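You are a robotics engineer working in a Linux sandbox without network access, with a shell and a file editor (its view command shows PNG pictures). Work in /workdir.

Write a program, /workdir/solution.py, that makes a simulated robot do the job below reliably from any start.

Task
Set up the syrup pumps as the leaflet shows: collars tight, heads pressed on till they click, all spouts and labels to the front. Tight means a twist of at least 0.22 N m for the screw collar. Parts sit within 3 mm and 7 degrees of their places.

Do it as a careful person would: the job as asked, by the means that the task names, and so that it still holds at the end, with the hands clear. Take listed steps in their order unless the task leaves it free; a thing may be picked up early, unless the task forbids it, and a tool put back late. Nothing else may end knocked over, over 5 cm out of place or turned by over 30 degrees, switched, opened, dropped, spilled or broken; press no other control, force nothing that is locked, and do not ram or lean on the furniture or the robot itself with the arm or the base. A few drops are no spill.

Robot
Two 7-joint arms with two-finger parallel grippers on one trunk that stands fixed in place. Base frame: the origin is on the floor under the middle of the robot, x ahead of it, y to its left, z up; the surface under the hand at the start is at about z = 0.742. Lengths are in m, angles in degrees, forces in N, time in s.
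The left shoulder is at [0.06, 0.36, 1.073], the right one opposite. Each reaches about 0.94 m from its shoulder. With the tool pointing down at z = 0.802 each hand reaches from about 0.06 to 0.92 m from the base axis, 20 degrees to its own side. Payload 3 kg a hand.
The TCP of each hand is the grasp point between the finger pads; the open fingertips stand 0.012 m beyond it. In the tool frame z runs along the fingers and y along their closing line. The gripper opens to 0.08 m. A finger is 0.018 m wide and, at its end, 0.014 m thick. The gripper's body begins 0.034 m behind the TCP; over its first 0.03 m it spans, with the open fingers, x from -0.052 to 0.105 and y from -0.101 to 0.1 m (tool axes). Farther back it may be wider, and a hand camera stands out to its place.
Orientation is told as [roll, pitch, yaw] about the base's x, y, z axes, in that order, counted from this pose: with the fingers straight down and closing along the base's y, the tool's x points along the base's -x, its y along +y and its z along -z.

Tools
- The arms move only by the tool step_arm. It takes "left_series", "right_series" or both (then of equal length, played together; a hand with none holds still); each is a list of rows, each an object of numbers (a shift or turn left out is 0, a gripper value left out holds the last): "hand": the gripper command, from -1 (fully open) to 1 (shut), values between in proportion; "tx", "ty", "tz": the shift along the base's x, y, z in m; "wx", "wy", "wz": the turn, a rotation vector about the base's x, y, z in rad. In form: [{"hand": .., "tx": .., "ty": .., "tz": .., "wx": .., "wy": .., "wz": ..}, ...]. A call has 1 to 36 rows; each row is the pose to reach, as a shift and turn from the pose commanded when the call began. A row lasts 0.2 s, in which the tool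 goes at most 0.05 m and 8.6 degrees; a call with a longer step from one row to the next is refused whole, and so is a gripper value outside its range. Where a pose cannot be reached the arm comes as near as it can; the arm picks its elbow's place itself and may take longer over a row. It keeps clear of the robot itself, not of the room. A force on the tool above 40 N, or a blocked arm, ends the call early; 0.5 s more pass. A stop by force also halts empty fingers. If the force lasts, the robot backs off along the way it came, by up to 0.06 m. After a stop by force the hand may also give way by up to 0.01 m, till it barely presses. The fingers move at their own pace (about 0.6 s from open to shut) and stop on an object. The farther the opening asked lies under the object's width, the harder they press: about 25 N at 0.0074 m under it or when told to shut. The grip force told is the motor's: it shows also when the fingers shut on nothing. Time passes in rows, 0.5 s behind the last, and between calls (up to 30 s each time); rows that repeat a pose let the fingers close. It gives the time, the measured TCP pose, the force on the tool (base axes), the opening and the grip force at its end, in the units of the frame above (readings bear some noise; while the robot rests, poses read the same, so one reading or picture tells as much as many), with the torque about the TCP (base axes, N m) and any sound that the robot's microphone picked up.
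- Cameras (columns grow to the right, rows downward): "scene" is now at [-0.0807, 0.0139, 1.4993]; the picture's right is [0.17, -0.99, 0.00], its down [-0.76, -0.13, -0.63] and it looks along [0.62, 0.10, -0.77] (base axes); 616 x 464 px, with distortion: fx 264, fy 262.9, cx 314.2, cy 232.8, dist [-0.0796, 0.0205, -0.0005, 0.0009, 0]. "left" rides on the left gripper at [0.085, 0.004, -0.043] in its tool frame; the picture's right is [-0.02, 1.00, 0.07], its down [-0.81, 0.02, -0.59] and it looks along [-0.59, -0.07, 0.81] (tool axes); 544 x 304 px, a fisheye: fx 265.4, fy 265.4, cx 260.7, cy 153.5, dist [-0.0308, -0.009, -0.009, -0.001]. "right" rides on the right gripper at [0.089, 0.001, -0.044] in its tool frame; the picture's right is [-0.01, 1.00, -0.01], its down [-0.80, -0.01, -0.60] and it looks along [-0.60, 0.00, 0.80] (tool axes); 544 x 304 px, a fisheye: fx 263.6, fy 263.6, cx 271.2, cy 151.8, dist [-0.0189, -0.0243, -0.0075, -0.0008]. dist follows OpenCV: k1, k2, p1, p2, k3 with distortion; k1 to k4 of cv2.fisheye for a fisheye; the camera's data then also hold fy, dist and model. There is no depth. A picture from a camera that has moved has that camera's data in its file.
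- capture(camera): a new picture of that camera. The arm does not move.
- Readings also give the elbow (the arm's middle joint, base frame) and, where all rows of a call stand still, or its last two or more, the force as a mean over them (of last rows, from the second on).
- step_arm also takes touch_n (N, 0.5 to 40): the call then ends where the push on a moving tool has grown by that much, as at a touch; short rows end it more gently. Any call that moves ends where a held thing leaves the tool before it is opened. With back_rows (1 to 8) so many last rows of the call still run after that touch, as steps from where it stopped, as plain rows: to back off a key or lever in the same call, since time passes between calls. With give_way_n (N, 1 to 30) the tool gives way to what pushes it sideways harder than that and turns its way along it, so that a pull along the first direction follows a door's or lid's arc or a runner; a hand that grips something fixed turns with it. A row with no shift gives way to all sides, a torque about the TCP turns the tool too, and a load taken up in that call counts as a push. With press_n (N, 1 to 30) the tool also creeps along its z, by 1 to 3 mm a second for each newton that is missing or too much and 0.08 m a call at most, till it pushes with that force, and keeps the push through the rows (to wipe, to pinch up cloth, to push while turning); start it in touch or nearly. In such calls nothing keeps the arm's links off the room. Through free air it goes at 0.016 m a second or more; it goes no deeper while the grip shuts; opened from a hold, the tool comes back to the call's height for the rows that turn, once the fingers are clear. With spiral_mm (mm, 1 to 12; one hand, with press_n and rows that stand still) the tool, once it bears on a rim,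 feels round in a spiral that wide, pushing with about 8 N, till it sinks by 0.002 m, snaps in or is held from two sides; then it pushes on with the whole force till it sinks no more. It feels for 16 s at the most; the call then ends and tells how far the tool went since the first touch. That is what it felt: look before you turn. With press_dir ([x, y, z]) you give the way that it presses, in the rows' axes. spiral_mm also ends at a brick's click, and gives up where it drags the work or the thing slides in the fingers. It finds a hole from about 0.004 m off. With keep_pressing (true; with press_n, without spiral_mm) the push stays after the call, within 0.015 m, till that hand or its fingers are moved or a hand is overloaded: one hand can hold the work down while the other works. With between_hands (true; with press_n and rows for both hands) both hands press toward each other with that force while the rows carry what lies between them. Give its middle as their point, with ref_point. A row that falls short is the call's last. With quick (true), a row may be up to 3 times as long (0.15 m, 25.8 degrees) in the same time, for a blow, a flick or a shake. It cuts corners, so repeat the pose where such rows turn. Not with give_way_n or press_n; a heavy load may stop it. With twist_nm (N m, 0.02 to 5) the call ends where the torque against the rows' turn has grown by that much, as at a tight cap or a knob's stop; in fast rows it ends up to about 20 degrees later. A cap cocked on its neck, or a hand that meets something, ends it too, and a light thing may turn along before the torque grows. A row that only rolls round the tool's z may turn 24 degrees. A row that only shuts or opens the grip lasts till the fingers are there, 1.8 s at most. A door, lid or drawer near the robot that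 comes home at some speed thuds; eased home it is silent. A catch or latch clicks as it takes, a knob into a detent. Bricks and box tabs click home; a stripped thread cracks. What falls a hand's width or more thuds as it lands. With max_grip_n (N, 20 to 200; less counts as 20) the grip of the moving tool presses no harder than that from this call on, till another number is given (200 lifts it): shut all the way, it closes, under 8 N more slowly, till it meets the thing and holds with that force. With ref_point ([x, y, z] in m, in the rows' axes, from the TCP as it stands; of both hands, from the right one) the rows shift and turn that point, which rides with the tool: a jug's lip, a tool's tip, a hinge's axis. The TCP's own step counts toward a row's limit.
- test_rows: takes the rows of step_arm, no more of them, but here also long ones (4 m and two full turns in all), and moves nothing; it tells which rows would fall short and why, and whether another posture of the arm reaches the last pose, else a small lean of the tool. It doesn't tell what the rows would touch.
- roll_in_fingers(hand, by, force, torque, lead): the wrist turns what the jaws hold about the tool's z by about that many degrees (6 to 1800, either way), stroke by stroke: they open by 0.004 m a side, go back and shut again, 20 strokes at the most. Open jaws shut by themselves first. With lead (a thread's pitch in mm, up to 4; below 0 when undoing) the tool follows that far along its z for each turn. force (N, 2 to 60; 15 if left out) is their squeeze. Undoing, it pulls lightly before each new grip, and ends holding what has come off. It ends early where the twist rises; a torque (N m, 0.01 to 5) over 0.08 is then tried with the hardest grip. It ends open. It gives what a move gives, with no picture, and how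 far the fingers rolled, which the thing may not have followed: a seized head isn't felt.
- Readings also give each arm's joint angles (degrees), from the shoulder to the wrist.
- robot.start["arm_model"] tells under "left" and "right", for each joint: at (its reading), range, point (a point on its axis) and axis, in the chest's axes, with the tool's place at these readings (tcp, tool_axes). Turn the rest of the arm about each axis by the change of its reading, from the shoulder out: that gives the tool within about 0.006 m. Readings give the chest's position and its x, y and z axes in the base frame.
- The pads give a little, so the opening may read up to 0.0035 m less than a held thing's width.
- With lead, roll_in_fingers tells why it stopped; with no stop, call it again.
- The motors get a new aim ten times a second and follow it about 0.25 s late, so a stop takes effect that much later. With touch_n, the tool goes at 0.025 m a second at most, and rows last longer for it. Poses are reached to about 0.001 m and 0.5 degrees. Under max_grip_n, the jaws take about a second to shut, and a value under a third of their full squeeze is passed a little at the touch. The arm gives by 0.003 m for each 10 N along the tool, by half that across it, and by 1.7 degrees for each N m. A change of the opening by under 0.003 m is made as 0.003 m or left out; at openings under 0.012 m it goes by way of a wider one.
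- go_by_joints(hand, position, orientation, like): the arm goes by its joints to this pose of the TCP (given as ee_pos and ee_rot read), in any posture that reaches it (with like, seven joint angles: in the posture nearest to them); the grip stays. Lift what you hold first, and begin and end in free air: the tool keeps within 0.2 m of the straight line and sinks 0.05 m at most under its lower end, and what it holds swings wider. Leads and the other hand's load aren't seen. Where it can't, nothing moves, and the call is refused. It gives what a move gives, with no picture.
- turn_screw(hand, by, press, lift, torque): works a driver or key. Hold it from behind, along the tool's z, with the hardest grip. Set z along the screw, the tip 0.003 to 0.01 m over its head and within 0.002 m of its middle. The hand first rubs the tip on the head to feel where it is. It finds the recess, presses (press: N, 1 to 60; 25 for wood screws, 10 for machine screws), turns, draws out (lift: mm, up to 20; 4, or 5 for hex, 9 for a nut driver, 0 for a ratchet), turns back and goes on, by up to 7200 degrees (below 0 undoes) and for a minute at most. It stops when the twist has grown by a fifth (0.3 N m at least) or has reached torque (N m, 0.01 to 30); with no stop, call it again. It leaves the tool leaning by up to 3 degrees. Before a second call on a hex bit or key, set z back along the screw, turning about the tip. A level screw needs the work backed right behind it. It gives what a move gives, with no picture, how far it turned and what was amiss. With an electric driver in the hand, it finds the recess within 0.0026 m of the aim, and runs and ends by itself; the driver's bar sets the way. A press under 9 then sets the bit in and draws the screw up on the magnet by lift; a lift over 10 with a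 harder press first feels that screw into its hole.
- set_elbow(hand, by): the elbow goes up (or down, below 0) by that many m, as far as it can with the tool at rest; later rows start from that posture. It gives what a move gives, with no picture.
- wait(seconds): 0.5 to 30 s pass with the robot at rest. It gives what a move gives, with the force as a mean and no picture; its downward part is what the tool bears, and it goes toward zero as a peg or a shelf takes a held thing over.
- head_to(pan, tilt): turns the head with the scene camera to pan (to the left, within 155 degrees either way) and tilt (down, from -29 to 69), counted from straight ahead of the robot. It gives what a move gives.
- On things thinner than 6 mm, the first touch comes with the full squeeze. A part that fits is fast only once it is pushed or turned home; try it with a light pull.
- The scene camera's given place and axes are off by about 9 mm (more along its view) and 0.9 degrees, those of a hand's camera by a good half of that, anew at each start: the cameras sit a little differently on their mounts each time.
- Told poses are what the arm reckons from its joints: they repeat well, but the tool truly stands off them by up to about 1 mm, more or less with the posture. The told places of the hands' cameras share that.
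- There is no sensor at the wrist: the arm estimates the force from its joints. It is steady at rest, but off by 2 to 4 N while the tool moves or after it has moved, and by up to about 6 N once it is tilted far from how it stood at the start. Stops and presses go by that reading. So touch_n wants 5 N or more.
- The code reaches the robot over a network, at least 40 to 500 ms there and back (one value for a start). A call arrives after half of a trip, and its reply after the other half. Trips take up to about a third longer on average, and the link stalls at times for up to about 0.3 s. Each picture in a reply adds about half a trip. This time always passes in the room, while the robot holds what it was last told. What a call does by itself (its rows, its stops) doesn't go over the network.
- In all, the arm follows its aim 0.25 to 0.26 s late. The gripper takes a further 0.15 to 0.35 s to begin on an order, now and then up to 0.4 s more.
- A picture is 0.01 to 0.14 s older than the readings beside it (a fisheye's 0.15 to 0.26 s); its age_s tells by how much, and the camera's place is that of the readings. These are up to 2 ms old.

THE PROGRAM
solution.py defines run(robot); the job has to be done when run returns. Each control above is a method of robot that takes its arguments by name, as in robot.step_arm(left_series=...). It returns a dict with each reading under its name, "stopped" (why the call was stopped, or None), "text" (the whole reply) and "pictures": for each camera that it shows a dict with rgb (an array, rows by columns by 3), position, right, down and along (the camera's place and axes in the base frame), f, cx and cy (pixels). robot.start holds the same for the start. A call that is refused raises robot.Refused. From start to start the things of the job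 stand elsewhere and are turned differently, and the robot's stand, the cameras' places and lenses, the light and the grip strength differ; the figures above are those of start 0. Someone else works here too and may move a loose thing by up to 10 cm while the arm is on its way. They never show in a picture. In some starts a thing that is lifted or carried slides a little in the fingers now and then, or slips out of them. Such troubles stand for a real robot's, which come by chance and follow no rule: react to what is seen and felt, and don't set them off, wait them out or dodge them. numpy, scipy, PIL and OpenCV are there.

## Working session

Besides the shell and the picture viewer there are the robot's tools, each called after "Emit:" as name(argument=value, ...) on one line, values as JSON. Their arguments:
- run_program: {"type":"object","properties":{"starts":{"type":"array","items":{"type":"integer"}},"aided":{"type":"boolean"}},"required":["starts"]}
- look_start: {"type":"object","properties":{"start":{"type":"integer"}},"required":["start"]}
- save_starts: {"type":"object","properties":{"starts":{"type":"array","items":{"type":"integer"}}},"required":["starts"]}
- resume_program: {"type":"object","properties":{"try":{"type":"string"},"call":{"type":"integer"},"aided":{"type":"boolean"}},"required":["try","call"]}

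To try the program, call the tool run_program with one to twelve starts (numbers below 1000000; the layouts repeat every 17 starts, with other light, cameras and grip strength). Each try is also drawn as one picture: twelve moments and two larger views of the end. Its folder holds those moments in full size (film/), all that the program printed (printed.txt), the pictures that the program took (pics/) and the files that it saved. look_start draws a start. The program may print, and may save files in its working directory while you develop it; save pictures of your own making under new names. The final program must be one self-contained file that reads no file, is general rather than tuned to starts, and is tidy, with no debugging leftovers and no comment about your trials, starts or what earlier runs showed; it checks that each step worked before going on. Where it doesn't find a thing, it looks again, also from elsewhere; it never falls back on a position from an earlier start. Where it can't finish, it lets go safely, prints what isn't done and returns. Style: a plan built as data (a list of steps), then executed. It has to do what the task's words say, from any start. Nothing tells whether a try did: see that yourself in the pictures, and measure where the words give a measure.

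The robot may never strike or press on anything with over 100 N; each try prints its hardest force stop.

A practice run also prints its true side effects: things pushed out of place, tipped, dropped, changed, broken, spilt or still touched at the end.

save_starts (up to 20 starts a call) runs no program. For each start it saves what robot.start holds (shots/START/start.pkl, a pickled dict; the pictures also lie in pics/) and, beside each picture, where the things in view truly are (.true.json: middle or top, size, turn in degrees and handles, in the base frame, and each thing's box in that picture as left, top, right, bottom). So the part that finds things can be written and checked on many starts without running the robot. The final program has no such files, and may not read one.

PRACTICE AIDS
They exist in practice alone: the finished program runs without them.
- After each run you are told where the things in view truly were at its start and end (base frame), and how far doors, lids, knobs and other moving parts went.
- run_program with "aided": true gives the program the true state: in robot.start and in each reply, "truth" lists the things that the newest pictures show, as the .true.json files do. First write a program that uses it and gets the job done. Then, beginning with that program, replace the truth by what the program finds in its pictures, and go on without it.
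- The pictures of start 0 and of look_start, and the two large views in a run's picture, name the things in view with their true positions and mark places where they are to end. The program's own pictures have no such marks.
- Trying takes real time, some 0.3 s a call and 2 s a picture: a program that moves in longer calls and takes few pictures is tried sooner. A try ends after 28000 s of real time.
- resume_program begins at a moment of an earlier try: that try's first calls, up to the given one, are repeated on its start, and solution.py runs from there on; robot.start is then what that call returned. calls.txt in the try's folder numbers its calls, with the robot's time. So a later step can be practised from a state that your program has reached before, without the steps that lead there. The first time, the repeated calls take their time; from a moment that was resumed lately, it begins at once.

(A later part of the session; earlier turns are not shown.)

```bash
cd /workdir && cat src/50_arm.py src/10_models.py
```

```text
# ---------------------------------------------------------------------------------------------- arms

DOWN = pose(np.diag([-1.0, 1.0, -1.0]))
FULL_OPENING = 0.08
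ROW_TIME, ROW_TURN, MAX_ROWS = 0.2, 8.0, 36
TRAVEL_SPEED, NEAR_SPEED, TOUCH_SPEED = 0.2, 0.06, 0.015
LEAST_ELBOW_BEND, WRIST_MIDDLE, LINK_RADIUS = 30.0, -45.0, 0.06


class Kinematics:
    """Forward and inverse kinematics of one arm, for many postures at a time. Joint angles are in rad."""

    def __init__(self, model, chest):
        self.zero = np.radians(model["at"])
        self.low, self.high = np.radians(model["range"]).T
        self.low[3] = max(self.low[3], np.radians(LEAST_ELBOW_BEND))
        self.points = apply(chest, model["point"])
        self.axes = unit(np.array(model["axis"]) @ chest[:3, :3].T)
        self.tool = chest @ pose(Rotation.from_matrix(np.transpose(model["tool_axes"])).as_matrix(), model["tcp"])

    def forward(self, joints):
        """The tool's rotation and position, and each joint's point and axis."""
        rotation, offset = np.tile(np.eye(3), (len(joints), 1, 1)), np.zeros((len(joints), 3))
        points, axes = [], []
        for angle, point, axis in zip((joints - self.zero).T, self.points, self.axes):
            points.append(rotation @ point + offset)
            axes.append(rotation @ axis)
            cross = np.cross(np.eye(3), axis)
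            sine, cosine = np.sin(angle)[:, None, None], np.cos(angle)[:, None, None]
            rotation = rotation @ (np.eye(3) + sine * cross + (1 - cosine) * (cross @ cross))
            offset = points[-1] - rotation @ point
        return (rotation @ self.tool[:3, :3], rotation @ self.tool[:3, 3] + offset,
                np.stack(points, 1), np.stack(axes, 1))

    def solve(self, targets):
        """Elbow-up postures for the poses, and the degrees that each has to spare (below 0: out of reach)."""
        targets = np.asarray(targets)
        wrist = targets[:, :3, 3] - 0.2 * targets[:, :3, 2] - self.points[0]
        joints = np.tile(np.radians([0.0, 15, 0, 115, 0, 50, WRIST_MIDDLE]), (len(targets), 1))
        joints[:, 0] = np.arctan2(wrist[:, 1], np.maximum(wrist[:, 0], 0.1)) * self.axes[0, 2]
        freedom = np.array([1, 1, 0.25, 1, 1, 1])
        for _ in range(30):
            rotation, position, points, axes = self.forward(joints)
            error = np.hstack([targets[:, :3, 3] - position, 0.3 * (targets[:, :3, 2] - rotation[:, :, 2])])
            slopes = np.concatenate([np.cross(axes, position[:, None] - points),
                                     0.3 * np.cross(axes, rotation[:, None, :, 2])], 2)[:, :6] * freedom[:, None]
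            step = np.linalg.solve(slopes @ slopes.transpose(0, 2, 1) + 2e-4 * np.eye(6), slopes @ error[..., None])
            step = step[..., 0] * freedom
            step *= np.minimum(1, 0.4 / np.maximum(np.abs(step).max(1, keepdims=True), 1e-9))
            joints[:, :6] = np.clip(joints[:, :6] + step, self.low[:6], self.high[:6])
        rotation, _, _, axes = self.forward(joints)
        have, want = rotation[:, :, 0], targets[:, :3, 0]
        joints[:, 6] += np.arctan2(np.einsum("ni,ni->n", np.cross(have, want), axes[:, 6]),
                                   np.einsum("ni,ni->n", have, want))
        spare = np.degrees(np.minimum(joints - self.low, self.high - joints).min(1))
        return joints, np.where(np.linalg.norm(error, axis=1) < 1 * MM, spare, -99.0)

    def tools(self, joints):
        return np.array([pose(*both) for both in zip(*self.forward(joints)[:2])])

    def links(self, joints):
        """The middles of balls that cover the wrist and the forearm in each posture."""
        _, _, points, axes = self.forward(joints)
        return np.stack([points[:, 5] + share * (points[:, 3] - points[:, 5]) + aside * axes[:, 5]
                         for share in (0, 0.15, 0.3, 0.5) for aside in (-0.05, 0, 0.05)], 1)

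    def heading_change(self, first, second):
        """How far the tool turns about the vertical while the joints go straight from one posture to another."""
        rotations = Rotation.from_matrix(self.forward(np.linspace(first, second, 24))[0])
        return np.degrees((rotations[1:] * rotations[:-1].inv()).as_rotvec()[:, 2].sum())


def glide(start, end, speed, spin=0.0):
    """One pose per row from start to end; of the ways round the vertical, the one nearest to spin is taken."""
    x, y, z, w = Rotation.from_matrix(end[:3, :3] @ start[:3, :3].T).as_quat()
    yaw = np.degrees(2 * np.arctan2(z, w)) if np.hypot(z, w) > 0.05 * np.hypot(x, y) else 0.0
    yaw += 360 * round((spin - yaw) / 360)
    lean = twist_between(start, turn(Z, -yaw) @ end)[3:]
    travel = end[:3, 3] - start[:3, 3]
    count = max(1, int(np.ceil(max(np.linalg.norm(travel) / (speed * ROW_TIME),
                                   np.hypot(yaw, np.degrees(np.linalg.norm(lean))) / ROW_TURN))))
    return [pose(turn(Z, yaw * t)[:3, :3] @ Rotation.from_rotvec(lean * t).as_matrix() @ start[:3, :3],
                 start[:3, 3] + travel * t) for t in np.arange(1, count + 1) / count]


def tip_and_wrist(tools):
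    tools = np.asarray(tools)
    return np.stack([tools[..., :3, 3] - back * tools[..., :3, 2] for back in (0, 0.25)])


class Link:
    """The robot's calls, with its latest readings and a count of the clicks that it has heard."""

    def __init__(self, robot):
        self.robot = robot
        self.readings = dict(robot.start)
        self.clicks = 0

    def call(self, name, **arguments):
        try:
            reply = getattr(self.robot, name)(**arguments)
        except self.robot.Refused as refusal:
            raise Refusal(f"{name} was refused: {refusal}") from refusal
        self.readings.update(reply)
        self.clicks += any(sound in str(reply.get("heard")) for sound in ("snap", "click"))
        return reply


class Arm:
    """One arm with its gripper and camera.

    aim is the pose from which the next rows count; load is the part that it holds, and grip how it holds it."""

    def __init__(self, link, side):
        start = link.readings
        chest = pose(Rotation.from_matrix(np.transpose(start["chest axes"])).as_matrix(), start["chest position"])
        self.link, self.side = link, side
        self.kinematics = Kinematics(start["arm_model"][side], chest)
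        self.mount = Mount()
        self.told_camera = inverse(self.pose) @ View(start["pictures"][side], self.mount, self.pose, 0).told
        self.shoulder = self.kinematics.points[0]
        self.outward = np.sign(self.shoulder[1])
        self.home = self.parking_place(0.0)
        self.aim = self.pose
        self.load = self.grip = self.partner = None

    def parking_place(self, aside):
        """A pose close to the shoulder, this far toward the arm's own side."""
        return shift(self.shoulder + (np.sqrt(0.27 ** 2 - aside ** 2), aside * self.outward, 0.07)) @ DOWN

    def reading(self, name):
        return np.asarray(self.link.readings[f"{self.side}_{name}"], float)

    @property
    def pose(self):
        rotation = Rotation.from_euler("xyz", self.reading("ee_rot"), degrees=True).as_matrix()
        return pose(rotation, self.reading("ee_pos")) @ DOWN

    @property
    def joints(self):
        return np.radians(self.reading("joint angles"))

    @property
    def opening(self):
        return float(self.reading("width"))

    @property
    def camera(self):
        """The camera's pose in the tool frame."""
        return self.told_camera @ self.mount.error

    def spare(self, tools, distance_field=None):
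        """The degrees that the joints have to spare at each pose.

        It is below 0 out of reach, at the parked other arm, and where the wrist or the forearm would meet something."""
        postures, spare = self.kinematics.solve(tools)
        parked = np.array([self.partner.shoulder[:2], self.partner.home[:2, 3]])
        free = np.linalg.norm(tip_and_wrist(tools)[..., None, :2] - parked, axis=-1).min((0, 2)) > 0.28
        if distance_field:
            free &= distance_field(self.kinematics.links(postures)).min(1) > LINK_RADIUS
        return np.where(free, spare, -99.0)

    def viewpoint(self, target, distance, yaw, lean):
        """The tool pose that puts the target in the middle of the picture."""
        tool = turn(Z, yaw) @ turn(Y, lean) @ DOWN
        return shift(target - apply(tool @ self.camera, distance * Z)) @ tool

    def picture(self):
        reply = self.link.call("capture", camera=self.side)
        return View(reply["pictures"][self.side], self.mount, self.pose, self.opening)

    def route(self, target, speed):
        """Rows straight to the target, turning the way that the wrist's range allows."""
        spin = 0.0
        if gap_between(self.pose, target)[1] > 20:
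            spin = self.kinematics.heading_change(self.joints, self.kinematics.solve([target])[0][0])
        return glide(self.pose, target, speed, spin)

    def command(self, name, **arguments):
        """Makes a call that moves this arm. The load goes along, and has to be there afterwards."""
        reply = self.link.call(name, **arguments)
        self.aim = self.pose
        if self.load is not None:
            self.load.pose = self.pose @ inverse(self.grip.tool)
            if "left the tool" in (reply["stopped"] or "") or self.opening < 0.6 * self.grip.width - 2.5 * MM:
                part, self.load = self.load, None
                part.fallen = True
                raise Trouble(f"the {part.kind} has slipped out of the fingers")
        return reply

    def follow(self, poses, opening=None, **options):
        """Plays the poses as rows; returns the last reply, which tells whether something stopped them."""
        hand = {} if opening is None else {"hand": float(np.clip(1 - 2 * opening / FULL_OPENING, -1, 1))}
        for first in range(0, len(poses), MAX_ROWS):
            chunk = poses[first:first + MAX_ROWS]
            rows = [dict(zip(("tx", "ty", "tz", "wx", "wy", "wz"), twist_between(self.aim, p).tolist()), **hand)
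                    for p in chunk]
            reply = self.command("step_arm", **{f"{self.side}_series": rows}, **options)
            distance, angle = gap_between(self.pose, chunk[-1])
            if reply["stopped"] or distance > 0.01:
                break
            if distance < 2 * MM and angle < 1.5 and "press_n" not in options:
                self.aim = nudged(chunk[-1], 0.35 * twist_between(chunk[-1], self.pose))
        return reply

    def is_at(self, target):
        distance, angle = gap_between(self.pose, target)
        return distance < 6 * MM and angle < 4

    def check_arrival(self, target, reply):
        if not self.is_at(target):
            raise Trouble(f"the {self.side} arm did not arrive: {reply['stopped'] or 'it fell short'}")

    def move(self, target, speed=NEAR_SPEED, **options):
        """Moves straight to the target. After a press the rows count from too deep, so a second go may be needed."""
        for least_distance, least_angle in ((0.2 * MM, 0.3), (3 * MM, 3)):
            distance, angle = gap_between(self.pose, target)
            if distance < least_distance and angle < least_angle:
                return
            reply = self.follow([*self.route(target, speed), target], **options)
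            if reply["stopped"]:
                break
        self.check_arrival(target, reply)

    def hop(self, target, posture):
        """Goes to the target by the joints, which keeps the elbow in its place; returns whether there was a way."""
        try:
            reply = self.command("go_by_joints", hand=self.side, position=target[:3, 3].tolist(),
                                 orientation=roll_pitch_yaw(target @ DOWN).tolist(), like=np.degrees(posture).tolist())
        except Refusal:
            return False
        self.check_arrival(target, reply)
        return True

    def creep(self, target):
        """Moves among the things, and stops at an unforeseen touch."""
        self.move(target, touch_n=9)

    def feel(self, target, force=5.5):
        """Moves toward the target till the tool or its load touches something; returns whether it did."""
        return bool(self.follow(self.route(target, TOUCH_SPEED), touch_n=force)["stopped"])

    def press_down(self, force, rows=10, **options):
        self.follow([self.aim] * rows, press_n=force, press_dir=[0, 0, -1], **options)

    def set_opening(self, opening):
        self.follow([self.aim] * 2, opening)

    def roll(self, steps, angle):
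        """Rolls the tool on in small steps; returns the torque about the vertical at rest after each."""
        start, torques = self.aim, []
        for step in range(steps):
            replies = [self.follow([start @ turn(Z, angle * (step + third / 3)) for third in (1, 2, 3)])]
            replies += [self.link.call("wait", seconds=0.5) for _ in range(2)]
            torques.append(np.mean([reply[f"{self.side}_ft_torque"][2] for reply in replies]))
        return torques
# ---------------------------------------------------------------------------------------------- models
# Each part is drawn as it sits in the finished station: its foot at z = 0 and its front toward -x.

BAY_PITCH, FLOOR = 84.3, 5.7
POCKET_X, SLOT_X, TRAY_X = 42.2, -8.6, -51.0
POCKET_TOP, SLOT_TOP, TRAY_TOP = 37.7, 18.2, 10.2
BAYS = (BAY_PITCH, 0.0, -BAY_PITCH)
FINGERTIP, PALM = 12.0, 34.0
STAND_PITCH, STAND_FOOT, HOLDER_FOOT = 58.5, 6.3, 5.0
COLOURS = {"rack": "metal", "leaflet": "metal", "leaflet foot": "metal", "stand": "wood", "holder": "wood",
           "board": "wood", "bottle": "vivid", "plate": "vivid", "stem": "white", "trough": "dark",
           "collar": "dark", "head": "dark"}


@lru_cache(None)
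def shape_of(kind):
    if kind == "rack":
        pieces = [box(74, 132, (0, 5)), box(82.8, 140.3, (4.8, FLOOR)),
                  *walls(TRAY_X, 0, 31, 114.4, 3, (FLOOR, TRAY_TOP))]
        for y in BAYS:
            pieces += walls(POCKET_X, y, 33.2, 33.2, 2.7, (FLOOR, POCKET_TOP))
            pieces += walls(SLOT_X, y, 6.1, 30, 2.2, (FLOOR, SLOT_TOP))
        return Shape(pieces, 5.0)
    return Shape(*{
        "trough": ([box(23, 106.7, (0, 3)), *walls(0, 0, 25.9, 109.6, 3, (1.8, 19))], 4.0),
        "plate": ([box(2.7, 25.8, (0, 37.3))], 2.0),
        "bottle": ([rounded_square((26, 5, 0), (28.1, 6.2, 3), (28.1, 6.2, 92), (26, 6.2, 97), (16.5, 16, 103)),
                    lathe((16.5, 100), (16.5, 118.5))], 4.0),
        "stem": ([lathe((2.9, 0), (2.9, 66), sides=12), lathe((3, 63), (10.7, 79), (10.7, 109)),
                  lathe((15.6, 108.5), (15.6, 112)), lathe((7.1, 111), (7.1, 143.3)),
                  lathe((3.5, 143), (3.5, 152), (2.8, 154.7), sides=12)], 2.5),
        "collar": ([lathe((21, 0), (22.3, 1.2), (22.3, 18.7), (21.2, 20.3), sides=40)], 3.0),
        "head": ([lathe((10.4, 0), (11.4, 1), (11.4, 21)),
                  lathe((15.5, 19.3), (16.7, 20.5), (16.7, 25.6), (15.5, 26.7), sides=32),
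                  rod((0, 0, 20.2), (-69.6, 0, 17.1), 4), rod((-68.1, 0, 17.6), (-77, 0, 9.3), 4)], 2.5),
        "leaflet": ([[(x, y, z) for x, z in ((0, 0), (144, 265), (170, 0)) for y in (-210, 210)]], 12.0),
        "leaflet foot": ([box((0, 40), 210, (0, 6))], 8.0),
        "stand": ([box(41.3, 94, (0, 5)), box(25, (84, 94), (5, 110)), box(25, (-94, -84), (5, 110)),
                   box(25, 94, (109, 115))], 6.0),
        "holder": ([box(20.4, 114.6, (0, 5)), box((3.6, 20.4), 114.6, (0, 17)),
                    box((-20.4, -3.6), 114.6, (0, 17))], 5.0),
        "board": ([box(30.6, 79, (0, 12.5))], 5.0),
    }[kind])


@lru_cache(None)
def finger_shape(opening_mm):
    """Both fingers in the tool frame, as the hand's camera sees them."""
    half = opening_mm / 2
    pad = box(9, (half, half + 15), (-6, FINGERTIP))
    shank = np.vstack([box(9, (half + 8, half + 15), (-6, -5)), box(10.5, (half + 16, half + 27), (-24, -23))])
    root = box(10.5, (half + 9, half + 27), (-36, -22))
    return Shape([piece * (1, side, 1) for piece in (pad, shank, root) for side in (-1, 1)], 10.0)


@lru_cache(None)
def pad_shape():
    """The dark pads of the open fingers."""
    return Shape([box(8.8, (39.7 * side, 49.5 * side), (-5.8, 9.8)) for side in (-1, 1)], 1.5)


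@lru_cache(None)
def gripper_shape(opening_mm):
    """The room that the fingers, palm, camera and wrist take in the tool frame, also on their way in."""
    half = opening_mm / 2
    pad = box(9, (half, half + 15), (-36, FINGERTIP))
    shank = np.vstack([box(9, (half, half + 15), (-6, -5)), box(10.5, (half, half + 28), (-36, -22))])
    palm = np.vstack([box(15, 100, (-PALM - 1, -PALM)), box(31, 102, (-110, -42))])
    return Shape([piece * (1, side, 1) for piece in (pad, shank) for side in (-1, 1)]
                 + [palm, box((-53, 0), 22, (-110, -42)), box((0, 109), 30, (-110, -38)),
                    lathe((92, -135), (92, -103), sides=12), lathe((70, -270), (70, -130), sides=8)], 14.0)


@dataclass(eq=False)
class Body:
    """A shape at a place."""
    kind: str
    shape: Shape
    pose: np.ndarray
    scale: float = 1.0
    colour: str = None      # the colour map that shows it
    flavour: str = None
    steady: bool = True     # whether nothing is known to have moved it since it was measured
    fast: bool = False      # whether it is screwed, clamped or clicked in place
    fallen: bool = False    # whether it has fallen and is yet to be found
    tint: np.ndarray = None

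    def to_base(self, points):
        return apply(self.pose, self.scale * np.asarray(points))

    def to_model(self, points):
        return apply(inverse(self.pose), points) / self.scale

    def at(self, new_pose):
        return replace(self, pose=new_pose)

    def turned(self, rotation, about):
        """The body turned about a point of its model."""
        return self.at(self.pose @ shift(self.scale * about) @ rotation @ shift(-self.scale * about))

    def matches(self, other, tolerance=5 * MM):
        """Whether the other body fills the same room."""
        return self.distance(other.corners).max() < tolerance

    @property
    def middle(self):
        return self.to_base(self.shape.middle)

    @property
    def corners(self):
        return self.to_base(self.shape.corners)

    def distance(self, points):
        return self.scale * self.shape.distance(self.to_model(points))

    def entry(self, eye, points, margin=0.0):
        """As Shape.entry, in the base frame."""
        shares = np.full(len(points), np.inf)
        miss = np.linalg.norm(np.cross(unit(points - eye), self.middle - eye), axis=1)
        near = miss < self.scale * self.shape.radius + 2 * margin
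        if near.any():
            shares[near] = self.shape.entry(self.to_model(eye), self.to_model(points[near]), margin)
        return shares
```

```bash
cd /workdir && cat dev/log.py dev/drop.py dev/tools.py; cat src/25_colour.py src/35_search.py
```

```text
# ---- development logging
import re, pickle, time, traceback
np.set_printoptions(suppress=True, precision=4, linewidth=200)
LOG = []; TRUTH = {}; _out = open('log.txt', 'w'); _print = print; SNAPS = []
def note(*a): _print(f'[{len(LOG)}]', *a, file=_out, flush=True)
def print(*a):
    note('##', *a)
    if not str(a[0]).startswith(('seat', 'tigh', 'press', 'check')): _print(*[str(x)[:150] for x in a])
def _err(b):
    c = [t for t in TRUTH.get('t') or [] if t['name'].endswith(b.kind) and (not b.flavour or b.flavour in t['name'])]
    if not c: return ''
    t = min(c, key=lambda t: np.linalg.norm(b.middle - t['centre'])); per = {'trough': 180, 'stem': 1e-9, 'collar': 1e-9}.get(b.kind, 360)
    return 'err %.1f %.1f %.1f yaw %.0f tilt %.0f/%.0f' % (*(b.middle - t['centre']) * 1e3, (heading(-b.pose[:3, 1]) - t['yaw'] + per / 2) % per - per / 2, angle_between(b.pose[:3, 2], Z), t['tilt'])
def _wrap(owner, name, after=None, before=None):
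    old = globals()[name] if owner is None else getattr(owner, name)
    def new(*a, **k):
        if before: before(*a, **k)
        r = old(*a, **k)
        if after: after(r, *a, **k)
        return r
    globals().__setitem__(name, new) if owner is None else setattr(owner, name, new)
def _called(r, s, name, **k):
    d = dict(r)
    if d.get('pictures'): d['pictures'] = {c: {**p, 'rgb': cv2.imencode('.png', np.asarray(p['rgb'], np.uint8))[1]} for c, p in d['pictures'].items()}
    d.pop('arm_model', None); d['text'] = '\n'.join(l for l in d['text'].split('\n') if 'hardest press' not in l and not l.startswith(('left', 'right', 'chest', 'head pan', 't:', 'truth', 'stops so far', 'the hardest', 'hardest')))
    LOG.append((name, k, d))
    if name == 'capture': TRUTH['t'] = r.get('truth')
    h = k.get('hand') or ('left' if 'left_series' in k else 'right')
    if d['text'].strip() and name not in ('capture', 'wait'): note('   ', name, h, np.array(r[h + '_ee_pos']), 'F', r[h + '_wrist_force'], re.sub(r' \(.*asked; the commanded.*got', ' touch', d['text']).replace('\n', ' | ')[:110])
_wrap(Link, 'call', _called)
_wrap(Arm, 'picture', lambda v, a: setattr(v, 'call', len(LOG)))
M = []; _wrap(None, 'fit', lambda r, *a, **k: M.append(round(r, 2)))
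def _snap(tag, w, part, views): SNAPS.append((len(LOG), tag, [(b.kind, b.flavour, b.pose, b.scale, b.steady, b.fast) for b in w.known], w.known.index(part) if part in w.known else None, [v.call for v in views], {k: w.known.index(b) for j in JOBS for k, b in j.chosen.items()}, len(STEPS) - 1))
def _soft(owner, name, text, views):
    old = getattr(owner, name)
    def new(s, *a, **k):
        part = a[0].load if isinstance(a[0], Arm) else a[0]; p0 = part.pose; _snap(name, getattr(s, 'world', s), part, views(*a)); M.clear(); r = None
        try:
            r = old(s, *a, **k); return r
        finally: note('  ', name, r if r is not None else '', text(part), 'moved %.1f %.1f' % (gap_between(p0, part.pose)[0] * 1e3, gap_between(p0, part.pose)[1]), _err(part))
    setattr(owner, name, new)
_m = lambda p: ' '.join(map(str, M[:3])) + (f' max {max(M)}' if len(M) > 3 else '')
_wrap(None, 'print_score', lambda r, *a: M.append(round(r, 2))); _wrap(None, 'table_shows_through', lambda r, b, *a, **k: r and note('   table shows through', b.kind))
_soft(World, 'confirm', _m, lambda b, v: v); _soft(World, 'remeasure', _m, lambda b, v: v); _soft(Hands, 'measure_load', _m, lambda a, *d: [type('V', (), {'call': len(LOG) + 1})]); _soft(Rig, 'find_print', lambda p: ' '.join(map(str, M[-4:])), lambda b, v: v)
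_soft(Rig, 'search_for', lambda p: '', lambda b, v, r: v); _wrap(Rig, 'search_for', lambda r, s, p, *a: note('   ->', p.middle.round(3)))
_wrap(Planner, 'legs', lambda r, s, p, *a, **k: note('   legs', [(l.arm.side, round(l.grip.width * 1e3), round(l.grip.cost, 1), 'rough' if l.grip.rough else 'lean', round(angle_between((l.place @ l.grip.tool)[:3, 2], -Z)), l.place[:3, 3].round(3).tolist()) for l in r[0]], r[1], 'from', p.middle.round(3)))
JOBS = []; STEPS = []; _wrap(Job, '__init__', lambda r, s, rig: JOBS.append(s))
class Budget(BaseException): pass
LIMIT = [450, 2400]; BEGAN = [0]
def _step(s, step): STEPS.append(step); BEGAN[0] = len(LOG); _snap('step', s.world, None, []); note('STEP', step, 't', round(s.rig.link.readings['t']), 'cpu', round(time.process_time()))
_wrap(Job, 'carry_out', before=_step); _wrap(Job, 'recover', lambda r, s, step: (_snap('recovered', s.world, None, []), note('   recovered')))
_carry = Job.carry_out; SPENT = []
def _budgeted(s, step):
    if step in SPENT: return False
    try: return _carry(s, step)
    except Budget: SPENT.append(step); print('BUDGET', step); s.recover(step); return False
Job.carry_out = _budgeted
_wrap(Hands, 'lower', lambda r, s, a, g: note('   lowered', ((a.load.pose - g)[:3, 3] * 1e3).round(1)))
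TQ = []; _wrap(Arm, 'roll', lambda r, a, *n: TQ.append(f'{np.mean(r):.2f}'))
_sound = Hands.sound
def _sounded(a, d):
    r = _sound(a, d); c = min(RIGS[0].world.bodies('stem'), key=lambda b: np.linalg.norm(b.middle - a.pose[:3, 3])); note('   sounded %.1f over the stem foot' % ((r - c.pose[2, 3]) * 1e3 / c.scale)); return r
Hands.sound = staticmethod(_sounded)
_wind = Hands.wind_up
def _wound(a): TQ.clear(); r = _wind(a); note('   wind_up %.2f:' % r, *TQ); return r
Hands.wind_up = staticmethod(_wound)
_call = Link.call
def _refusable(s, name, **k):
    if LIMIT and len(LOG) > LIMIT[1]: LIMIT.clear(); raise RuntimeError('dev budget')
    if LIMIT and len(LOG) - BEGAN[0] > LIMIT[0] and STEPS: BEGAN[0] = len(LOG); raise Budget()
    try: return _call(s, name, **k)
    except Refusal as e: REFUSED.append(len(LOG)); note('   REFUSED', k.get('hand'), np.round(k.get('position', 0), 2), str(e)[:90]); raise
Link.call = _refusable; REFUSED = []
_wrap(Rig, 'find_rack', lambda r, *a: note('rack merit', M[-1])); _wrap(World, 'find_rack', lambda r, *a: note('rack merits', sorted(M[-21:])[::-1][:6]))
RIGS = []; _wrap(Rig, '__init__', lambda r, s, robot: RIGS.append(s))
def _surveyed(r, s, *a):
    w = s.world; T = {}
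    for n, k, d in LOG:
        for t in d.get('truth') or []: T[t['name'], tuple(np.round(t['centre'], 2))] = t
    TRUTH['t'] = list(T.values()); note('table', round(w.table, 4), [t['foot_top_z'][0] for t in T.values() if 'bottle' in t['name']][:1], 'scale', round(w.scale, 3)); _snap('survey', w, None, [])
    for b in w.known: note('  ', b.flavour or '', b.kind, b.middle.round(3), _err(b))
_wrap(Rig, 'survey', _surveyed)
_run = run
def run(robot):
    try: _run(robot)
    except Exception: print(traceback.format_exc()[-140:]); note(traceback.format_exc())
    finally:
        r = RIGS[0]; note('END cpu', round(time.process_time()))
        pickle.dump({'start': dict(robot.start), 'log': LOG, 'snaps': SNAPS, 'world': (r.world.table, r.world.scale, r.world.outline, r.world.bare), 'homes': [a.home for a in r.arms], 'refused': REFUSED, 'mounts': {a.side: (a.mount.error, a.mount.table_tint) for a in r.arms}}, open('log.pkl', 'wb'))


# ---- development fault injection: the fingers open once for most parts, part way up or across
_dice = np.random.default_rng(); _dropped = set(); LIMIT[:] = [380, 3200]; ODDS = {'trough': .8, 'plate': .9, 'bottle': .6, 'stem': .7, 'collar': .8, 'head': .9}
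_cross = Rig.cross
def _dropping(s, arm, target, alone=True):
    part = arm.load
    if part is not None and id(part) not in _dropped:
        _dropped.add(id(part))
        if _dice.uniform() < ODDS[part.kind]:
            way = s.skyway(arm, target); up = way[0][2, 3] - arm.pose[2, 3]; h = min(_dice.uniform(.04, .17), up)
            arm.move(shift(h * Z) @ arm.pose); share = 0
            if h == up and _dice.uniform() < .5:
                share = _dice.uniform(0, .8); _cross(s, arm, way[int(share * len(way))], alone)
            note('INJECT', part.kind, round(h * 1e3), round(share, 2))
            arm.load = None; arm.set_opening(min(arm.opening + .012, .08)); part.fallen = True
            raise Trouble(f'the {part.kind} was let fall')
    return _cross(s, arm, target, alone)
Rig.cross = _dropping
import sys,pickle,time,glob,json; sys.path.insert(0,'/workdir/dev')
import lib
from lib import *
np.set_printoptions(suppress=True,linewidth=200)
def overlay(v,bodies,sc=2,others=None,reach=None,crop=None,flip=True):
    im=cv2.resize(np.clip(v.image,0,255).astype(np.uint8)[...,::-1],None,fx=sc,fy=sc,interpolation=cv2.INTER_CUBIC)
    for b in bodies:
        e=visible_edges(b,v,[o for o in (others or bodies) if o is not b],b.kind in('rack','trough'),2000)
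        for p in e.pixels: cv2.circle(im,tuple(np.int32(((p+.5)*sc-.5)*16)),10,(0,255,0),-1,cv2.LINE_AA,4)
        if reach:
            o,m=match_edges(b,v,e,reach)
            for p,w in zip(e.pixels+e.normals*o[:,None],m):
                if w>.3: cv2.circle(im,tuple(np.int32(((p+.5)*sc-.5)*16)),8,(0,0,255),-1,cv2.LINE_AA,4)
    if crop:
        c=v.project(bodies[0].middle)[0]*sc; im=cv2.getRectSubPix(im,(crop[0],crop[1]),(float(round(np.clip(c[0],0,im.shape[1]-1))),float(round(np.clip(c[1],0,im.shape[0]-1)))))
    return np.ascontiguousarray(im[::-1,::-1] if flip else im)
def grid(ims,cols,out):
    H=max(i.shape[0] for i in ims);W=max(i.shape[1] for i in ims)
    ims=[np.pad(i,((0,H-i.shape[0]),(0,W-i.shape[1]),(0,0))) for i in ims]
    while len(ims)%cols: ims.append(ims[0]*0)
    cv2.imwrite(out,np.vstack([np.hstack(ims[i:i+cols]) for i in range(0,len(ims),cols)]))
def truth_bodies(truth):
    s=[t['size'][0]/.22 for t in truth if 'trough' in t['name']]+[t['size'][2]/.155 for t in truth if 'stem' in t['name']][:1]; s=np.mean(s); out=[]
    for t in truth:
        if t['name'].split()[-1] not in('trough','plate','bottle','stem','collar','head'): continue
        a,k=t['name'].split(); sh=shape_of(k); R=turn(Z,t['yaw']+(90 if k!='plate' else 90))
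        b=Body(k,sh,shift(t['centre'])@R@shift(-s*sh.middle),s,COLOURS[k],a if a in FLAVOURS else None); b.tilt=t['tilt']; out.append(b)
    return out
def tool_of(r,h): return pose(Rotation.from_euler('xyz',r[h+'_ee_rot'],degrees=True).as_matrix(),r[h+'_ee_pos'])@DOWN
SURV=[34,35,36,20,21,22,23,24,25,26,27,28,29,30,31]
def load_survey(n):
    d=pickle.load(open(glob.glob(f'/workdir/runs/00[67]_start{n}/survey.pkl')[-1],'rb')); M={h:Mount() for h in SIDES}; V=[]
    for x in d[1:]:
        h=x['cam']; V.append(View(x['pic'],M[h],tool_of(x['read'],h),.08)); V[-1].side=h
    return V,M,d[0]['truth']
PAL=dict(vivid=(60,0,255),dark=(0,0,0),white=(255,255,255),wood=(0,170,0),table=(200,120,60))
def labels(v,flip=True):
    c=v.colours; im=sum(c[k][...,None]*np.array(PAL[k]) for k in PAL)+np.clip(1-sum(c[k] for k in PAL),0,1)[...,None]*128
    return np.clip(im,0,255).astype(np.uint8)[::-1,::-1]
def load_cal(n):
    V,M,T=load_survey(n); W=World(); W.scale,W.table,rp,m=pickle.load(open('/workdir/tmp/cals.pkl','rb'))[n]; W.table_slack=1e-6
    for h in M: M[h].error,M[h].table_tint=m[h]; M[h].known=True
    W.known.append(replace(W.new_body('rack'),pose=rp)); return W,V,T
def best_views(b,V,k=1): return sorted([v for v in V if v.unhidden(b.to_base(b.shape.corners),[]).all()] or V,key=lambda v:np.linalg.norm(v.eye-b.middle))[:k]
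from scipy.spatial import cKDTree
def paramfit(P,mk,inst,reaches,slack=LEVEL_SLACK,spacing=4.):
    """inst: (body, views, others)"""
    K=list(P); n=len(K); S=lambda P:Shape(mk(type('g',(),P)),spacing)
    for reach in reaches:
        sh=S(P); tree=cKDTree(sh.edge_points); D=[]
        for k in K:
            s2=S({**P,k:P[k]+.002}); dd,i=cKDTree(s2.edge_points).query(sh.edge_points); D.append(np.where(dd[:,None]<1e-5,(s2.edge_points[i]-sh.edge_points)/.002,0))
        D=np.array(D); N=n+6*len(inst); A=np.zeros((N,N)); g=np.zeros(N); A[range(n),range(n)]=.5; res=[]
        for j,(b,V,oth) in enumerate(inst):
            b.shape=sh; Db=b.scale*D@b.pose[:3,:3].T; wv=n+6*j+np.arange(6); wh=np.r_[np.arange(n),wv]; A[wv,wv]+=1/slack**2; ws=[]
            for v in V:
                e,o,w=edge_equations(b,v,oth,reach); idx=tree.query(b.to_model(e.points))[1]
                rows=np.column_stack([np.einsum('kni,ni->nk',Db[:,idx],e.gains),motion_rows(e,b.pose[:3,3])])
                A[np.ix_(wh,wh)]+=.25*rows.T@(rows*w[:,None]); g[wh]+=.25*rows.T@(o*w); ws+=list(w)
            res.append(np.mean(ws))
        st=np.linalg.solve(A,g)
        for i,k in enumerate(K): P[k]+=st[i]
        for j,(b,V,oth) in enumerate(inst): b.pose=nudged(b.pose,st[n+6*j:][:6])
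    print(np.round(res,2),{k:round(float(x),1) for k,x in P.items()})
def line_pose(bs,z):
    p=np.array(sorted([b.pose[:3,3] for b in bs],key=lambda c:c[1])); return shift((*(p[0]+p[-1])[:2]/2,z))@turn(Z,heading(p[-1]-p[0])-90)
def err(b,T):
    c=[t for t in T if t['name'].endswith(b.kind) and (not b.flavour or b.flavour in t['name'])]
    if not c: return None
    t=min(c,key=lambda t:np.linalg.norm(b.middle-t['centre'])); per={'trough':180,'stem':1e-9,'collar':1e-9}.get(b.kind,360)
    return np.r_[(b.middle-t['centre'])*1e3,(heading(-b.pose[:3,1])-t['yaw']+per/2)%per-per/2,angle_between(b.pose[:3,2],Z)-t['tilt']].round(1)
def load_found(n): return [Body(k,shape_of(k),p,s,COLOURS[k],f) for k,f,p,s in pickle.load(open(f'/workdir/tmp/found{n}.pkl','rb'))]
def crops(b,views,oth,size=95,sc=2,reach=None):
    ims=[]
    for v in views:
        p=np.clip(v.project(b.middle)[0],size/2-5,v.size-size/2+5).round()
        for im in(overlay(v,[b] if reach else [],sc,oth,reach,flip=False),cv2.resize(labels(v)[::-1,::-1],None,fx=sc,fy=sc)): ims.append(cv2.getRectSubPix(im,(int(size*sc),)*2,tuple(map(float,p*sc))))
    return ims
class Run:
    """Run('014_start3'): .view(call) .world(i snap) .snaps .truth(call)"""
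    def __init__(s,name):
        s.name=name; d=pickle.load(open(glob.glob(f'/workdir/runs/*{name}/log.pkl')[-1],'rb')); s.__dict__.update(log=d['log'],snaps=d['snaps'],start=d['start'],w=d['world'],homes=d.get('homes'))
        s.M={h:Mount(e,True,t) for h,(e,t) in d['mounts'].items()}; s.caps=[i+1 for i,l in enumerate(s.log) if l[0]=='capture']
        cur=dict(s.start)
        for l in s.log: cur.update(l[2]); l[2].update({k:v for k,v in cur.items() if k.startswith(('left_','right_'))})
    @lru_cache(40)
    def view(s,c):
        n,k,d=s.log[c-1]; h=k['camera']; p=d['pictures'][h]; v=View({**p,'rgb':cv2.imdecode(p['rgb'],1)},s.M[h],tool_of(d,h),d[h+'_width']); v.call=c; v.side=h; return v
    def truth(s,c): return s.log[c-1][2].get('truth')
    def at(s,c,tag=None):
        return s.state([x for x in s.snaps if x[0]<=c and tag in(None,x[1])][-1])
    def state(s,x):
        W=World(); W.table,W.scale,W.outline,W.bare=(*s.w,None)[:4]; W.table_slack=1e-6
        W.known=[Body(k,shape_of(k),p,sc,COLOURS[k],f,*r) for k,f,p,sc,*r in x[2]]
        return W,(W.known[x[3]] if x[3] is not None else None),[s.view(i) for i in x[4]]
def fake_rig(r,W):
    class F: start=r.start; Refused=KeyError
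    rig=Rig(F); rig.world=rig.planner.world=W
    for a,h in zip(rig.arms,r.homes): a.home=h; a.mount=r.M[a.side]
    return rig

def colour_logs(rgb):
    """Redness, yellowness and brightness; a camera's cast and the light only add to these."""
    logs = np.log(rgb + 6)
    return np.stack([logs[..., 0] - logs[..., 1], logs[..., 1] - logs[..., 2], logs.max(-1)], -1)


def rises(values, low, high):
    """0 at low, 1 at high."""
    return np.clip((values - low) / (high - low), 0, 1)


def learn_table_tint(views, height):
    """Notes on each mount how its camera shows the table top: as the most common hue in the work area."""
    area = np.stack(np.meshgrid(np.linspace(0.4, 0.8, 40), np.linspace(-0.4, 0.6, 100), [height]), -1).reshape(-1, 3)
    for mount in {view.mount for view in views}:
        samples = [view.sample(view.image, pixels[inside])
                   for view in views if view.mount is mount for pixels, inside in [view.project(area)]]
        logs = colour_logs(np.vstack(samples))
        hues = logs * (1, 1, 0.1)
        mount.table_tint = logs[::10][KDTree(hues).query_ball_point(hues[::10], 0.07, return_length=True).argmax()]
        for reach in (0.07, 0.05):
            alike = np.linalg.norm((logs - mount.table_tint)[:, :2], axis=1) < reach
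            mount.table_tint = np.median(logs[alike], axis=0)


def table_mask(logs):
    """The even stretches of a picture that have the table's colour somewhere; sheen and soft shadows belong to them."""
    smooth = cv2.GaussianBlur(logs * np.float32([2, 2, 1]), (0, 0), 1.0)
    slope = np.sqrt(sum(np.square(change).sum(-1) for change in np.gradient(smooth, axis=(0, 1))))
    tint = np.linalg.norm(smooth[..., :2], axis=-1) / 2
    stretches = ndimage.label(ndimage.binary_opening((slope < 0.028) & (tint < 0.2), np.ones((3, 3))))[0]
    share = np.bincount(stretches.ravel(), ((tint < 0.05) & (logs[..., 2] > -0.6)).ravel()) / np.bincount(stretches.ravel())
    return (share > 0.2)[stretches] & (stretches > 0)


def colour_maps(view):
    """For each material, how much every pixel looks like it (0 to 1). Colours count from the table's."""
    logs = (colour_logs(view.image) - view.mount.table_tint).astype(np.float32)
    table = table_mask(logs)
    red, yellow, light = np.moveaxis(logs, -1, 0)
    if table.mean() > 0.03:
        light = light - np.percentile(light[table], 60).astype(np.float32)
    warm = red + yellow
    saturation = np.maximum(warm, red + 0.1) - 0.2
    chroma = np.exp(light) * (1 - np.exp(-saturation))
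    tinted = rises(warm, 0.04, 0.13)
    vivid = rises(saturation - 0.5 * light, 0.45, 0.8) * rises(chroma, 0.15, 0.3)
    wood = (1 - vivid) * rises(saturation, 0.14, 0.3) * rises(light, -0.7, -0.3)
    bright = (1 - vivid) * rises(light + 0.55 * tinted, 0.15, 0.55)
    maps = {"vivid": vivid, "wood": wood, "white": bright * rises(saturation, 0.45, 0.2),
            "metal": bright * rises(saturation, 0.6, 0.25),
            "dark": rises(chroma, 0.36, 0.2) * rises(light - tinted, -0.65, -1.3)}
    for name in ("wood", "white"):
        maps[name] = cv2.morphologyEx(maps[name], cv2.MORPH_OPEN, np.ones((3, 3)))
    return {"table": table.astype(np.float32), **{name: likeness * ~table for name, likeness in maps.items()}}


# ---------------------------------------------------------------------------------------------- searching

def colour_volume(views, colour, blockers, grid):
    """How well all the views that see a grid point agree on the colour there."""
    total, weight = np.zeros(grid.shape[:-1], np.float32), np.zeros(grid.shape[:-1], np.float32)
    for view in views:
        pixels, inside = view.project(grid)
        distance = np.linalg.norm(grid[inside] - view.eye, axis=-1)
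        maps = np.dstack([np.sqrt(view.colours[colour]), view.depth_map(blockers, colour)])
        likeness, free = view.sample(maps, pixels[inside]).T
        seen = (distance < free) * 0.3 / np.maximum(distance, 0.2)
        total[inside] += seen * likeness
        weight[inside] += seen
    return (total / (weight + 0.15)) ** 3


def probe_points(body, margin, count=70):
    """Points just inside and well outside the body, for telling its colour from its surroundings."""
    shape = body.shape
    inner, around = (body.to_base(shape.skin + depth * shape.skin_normals) for depth in (-1.5 * MM, margin))
    low, high = inner[:, 2].min() - 2 * MM, inner[:, 2].max() + 2 * MM
    around = around[(around[:, 2] > low) & (around[:, 2] < high)]
    for drop in np.arange(0, high - low, margin):
        around = around[body.distance(around - drop * Z) > 0.7 * margin]
    picker = np.random.default_rng(0)
    return picker.choice(inner, count), picker.choice(around, count)


def search(body, rests, yaws, views, blockers, region, cell):
    """Likely poses of the body with their scores, best first: rest poses, turned and shifted within the region."""
    probes = [probe_points(body.at(rest), max(6 * MM, 1.7 * cell)) for rest in rests]
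    everything = np.vstack([points for both in probes for points in both])
    pad = int(np.linalg.norm(everything[:, :2], axis=1).max() / cell) + 2
    floor, storey = everything[:, 2].min(), 1.5 * cell
    xs, ys = (np.arange(low - pad * cell, high + pad * cell, cell) for low, high in zip(*region))
    zs = np.arange(floor, everything[:, 2].max() + storey, storey)
    grid = np.stack(np.meshgrid(zs, xs, ys, indexing="ij"), -1)[..., [1, 2, 0]].astype(np.float32)
    volume = colour_volume(views, body.colour, blockers, grid)
    width, length = len(xs) - 2 * pad, len(ys) - 2 * pad
    found = []
    for rest, (inner, around) in zip(rests, probes):
        scores = np.zeros((len(yaws), width, length), np.float32)
        for score, yaw in zip(scores, yaws):
            for points, gather in ((inner, np.add), (around, np.subtract)):
                cells = (apply(turn(Z, yaw), points) - floor * Z) / (cell, cell, storey) + (pad, pad, 0)
                for i, j, k in cells.round().astype(int):
                    gather(score, volume[k, i:i + width, j:j + length], out=score)
        best = scores.max(0) / len(inner)
        peaks = np.argwhere((best == ndimage.maximum_filter(best, 9)) & (best > 0.04))
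        found += [(best[i, j], shift((xs[i + pad], ys[j + pad], 0)) @ turn(Z, yaws[scores[:, i, j].argmax()]) @ rest)
                  for i, j in peaks]
    return sorted(found, key=lambda entry: -entry[0])


def tumbled(body, views, blockers, low, high, count=6):
    """Likely poses of a body that may lean in any way within the box: random ones, varied toward its colour."""
    shape, picker, cell = body.shape, np.random.default_rng(0), np.cbrt(np.prod(high - low) / 6e5)
    grid = np.stack(np.meshgrid(*map(np.arange, low, high, [cell] * 3), indexing="ij"), -1).astype(np.float32)
    volume = colour_volume(views, body.colour, blockers, grid) + 1e-6
    likely = volume > 0.02
    volume[likely] *= np.min([other.distance(grid[likely]) for other in blockers], axis=0) > -1 * MM
    centre, some = shape.skin.mean(0), picker.choice(len(shape.skin), 90)
    probes = body.scale * (shape.skin[some] - centre) + np.multiply.outer((-1.5 * MM, 7 * MM), shape.skin_normals[some])

    def scores(twists):
        turns = Rotation.from_rotvec(twists[..., 3:].reshape(-1, 3)).as_matrix()
        points = probes @ turns.swapaxes(1, 2)[:, None] + twists[..., :3].reshape(-1, 1, 1, 3)
        likeness = ndimage.map_coordinates(volume, np.moveaxis(points - low, -1, 0) / cell, order=1)
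        return (likeness.mean(2) @ (1, -0.6)).reshape(twists.shape[:-1])

    odds = volume.ravel().astype(float) ** 2
    twists = np.hstack([picker.choice(grid.reshape(-1, 3), 8000, p=odds / odds.sum()),
                        Rotation.from_quat(picker.normal(size=(8000, 4))).as_rotvec()])
    twists = twists[np.argsort(-scores(twists))[:80]]
    for spread in np.geomspace(1, 0.1, 14):
        steps = picker.normal(size=(80, 30, 6)) * np.linspace(0, spread, 30)[:, None] * np.repeat((0.012, 0.6), 3)
        twists += steps[np.arange(80), scores(twists[:, None] + steps).argmax(1)]
    chosen = []
    for twist in twists[np.argsort(-scores(twists))]:
        trial = body.at(nudged(pose(), twist) @ shift(-body.scale * centre))
        if len(chosen) < count and not any(map(trial.matches, chosen)):
            chosen.append(trial)
    return chosen


def with_look_alikes(trials):
    """The trials, and the bottles among them also in the turns that colours alone don't tell apart."""
    bottles = [trial for trial in trials if trial.kind == "bottle"]
    return trials + [trial.turned(turned, about=50 * MM * Z) for trial in bottles
                     for turned in ([turn(Z, 30), turn(Z, 60)] if trial.pose[2, 2] > 0.9 else [turn(X, 180)])]


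def colour_contrast(body, places, views, others):
    """For each place, how much more the views show the body's colour within it than around it."""
    probes = body.to_model(np.stack(probe_points(body, 8 * MM)))
    likeness = colour_volume(views, body.colour, others, np.stack([body.at(p).to_base(probes) for p in places]))
    return likeness.mean(2) @ (1, -1)


def nearest_views(views, body, others, count=6):
    points = body.to_base(body.shape.cloud[::len(body.shape.cloud) // 20])
    return sorted(views, key=lambda view: -view.unhidden(points, others).mean()
                  / np.linalg.norm(view.eye - body.middle))[:count]
```

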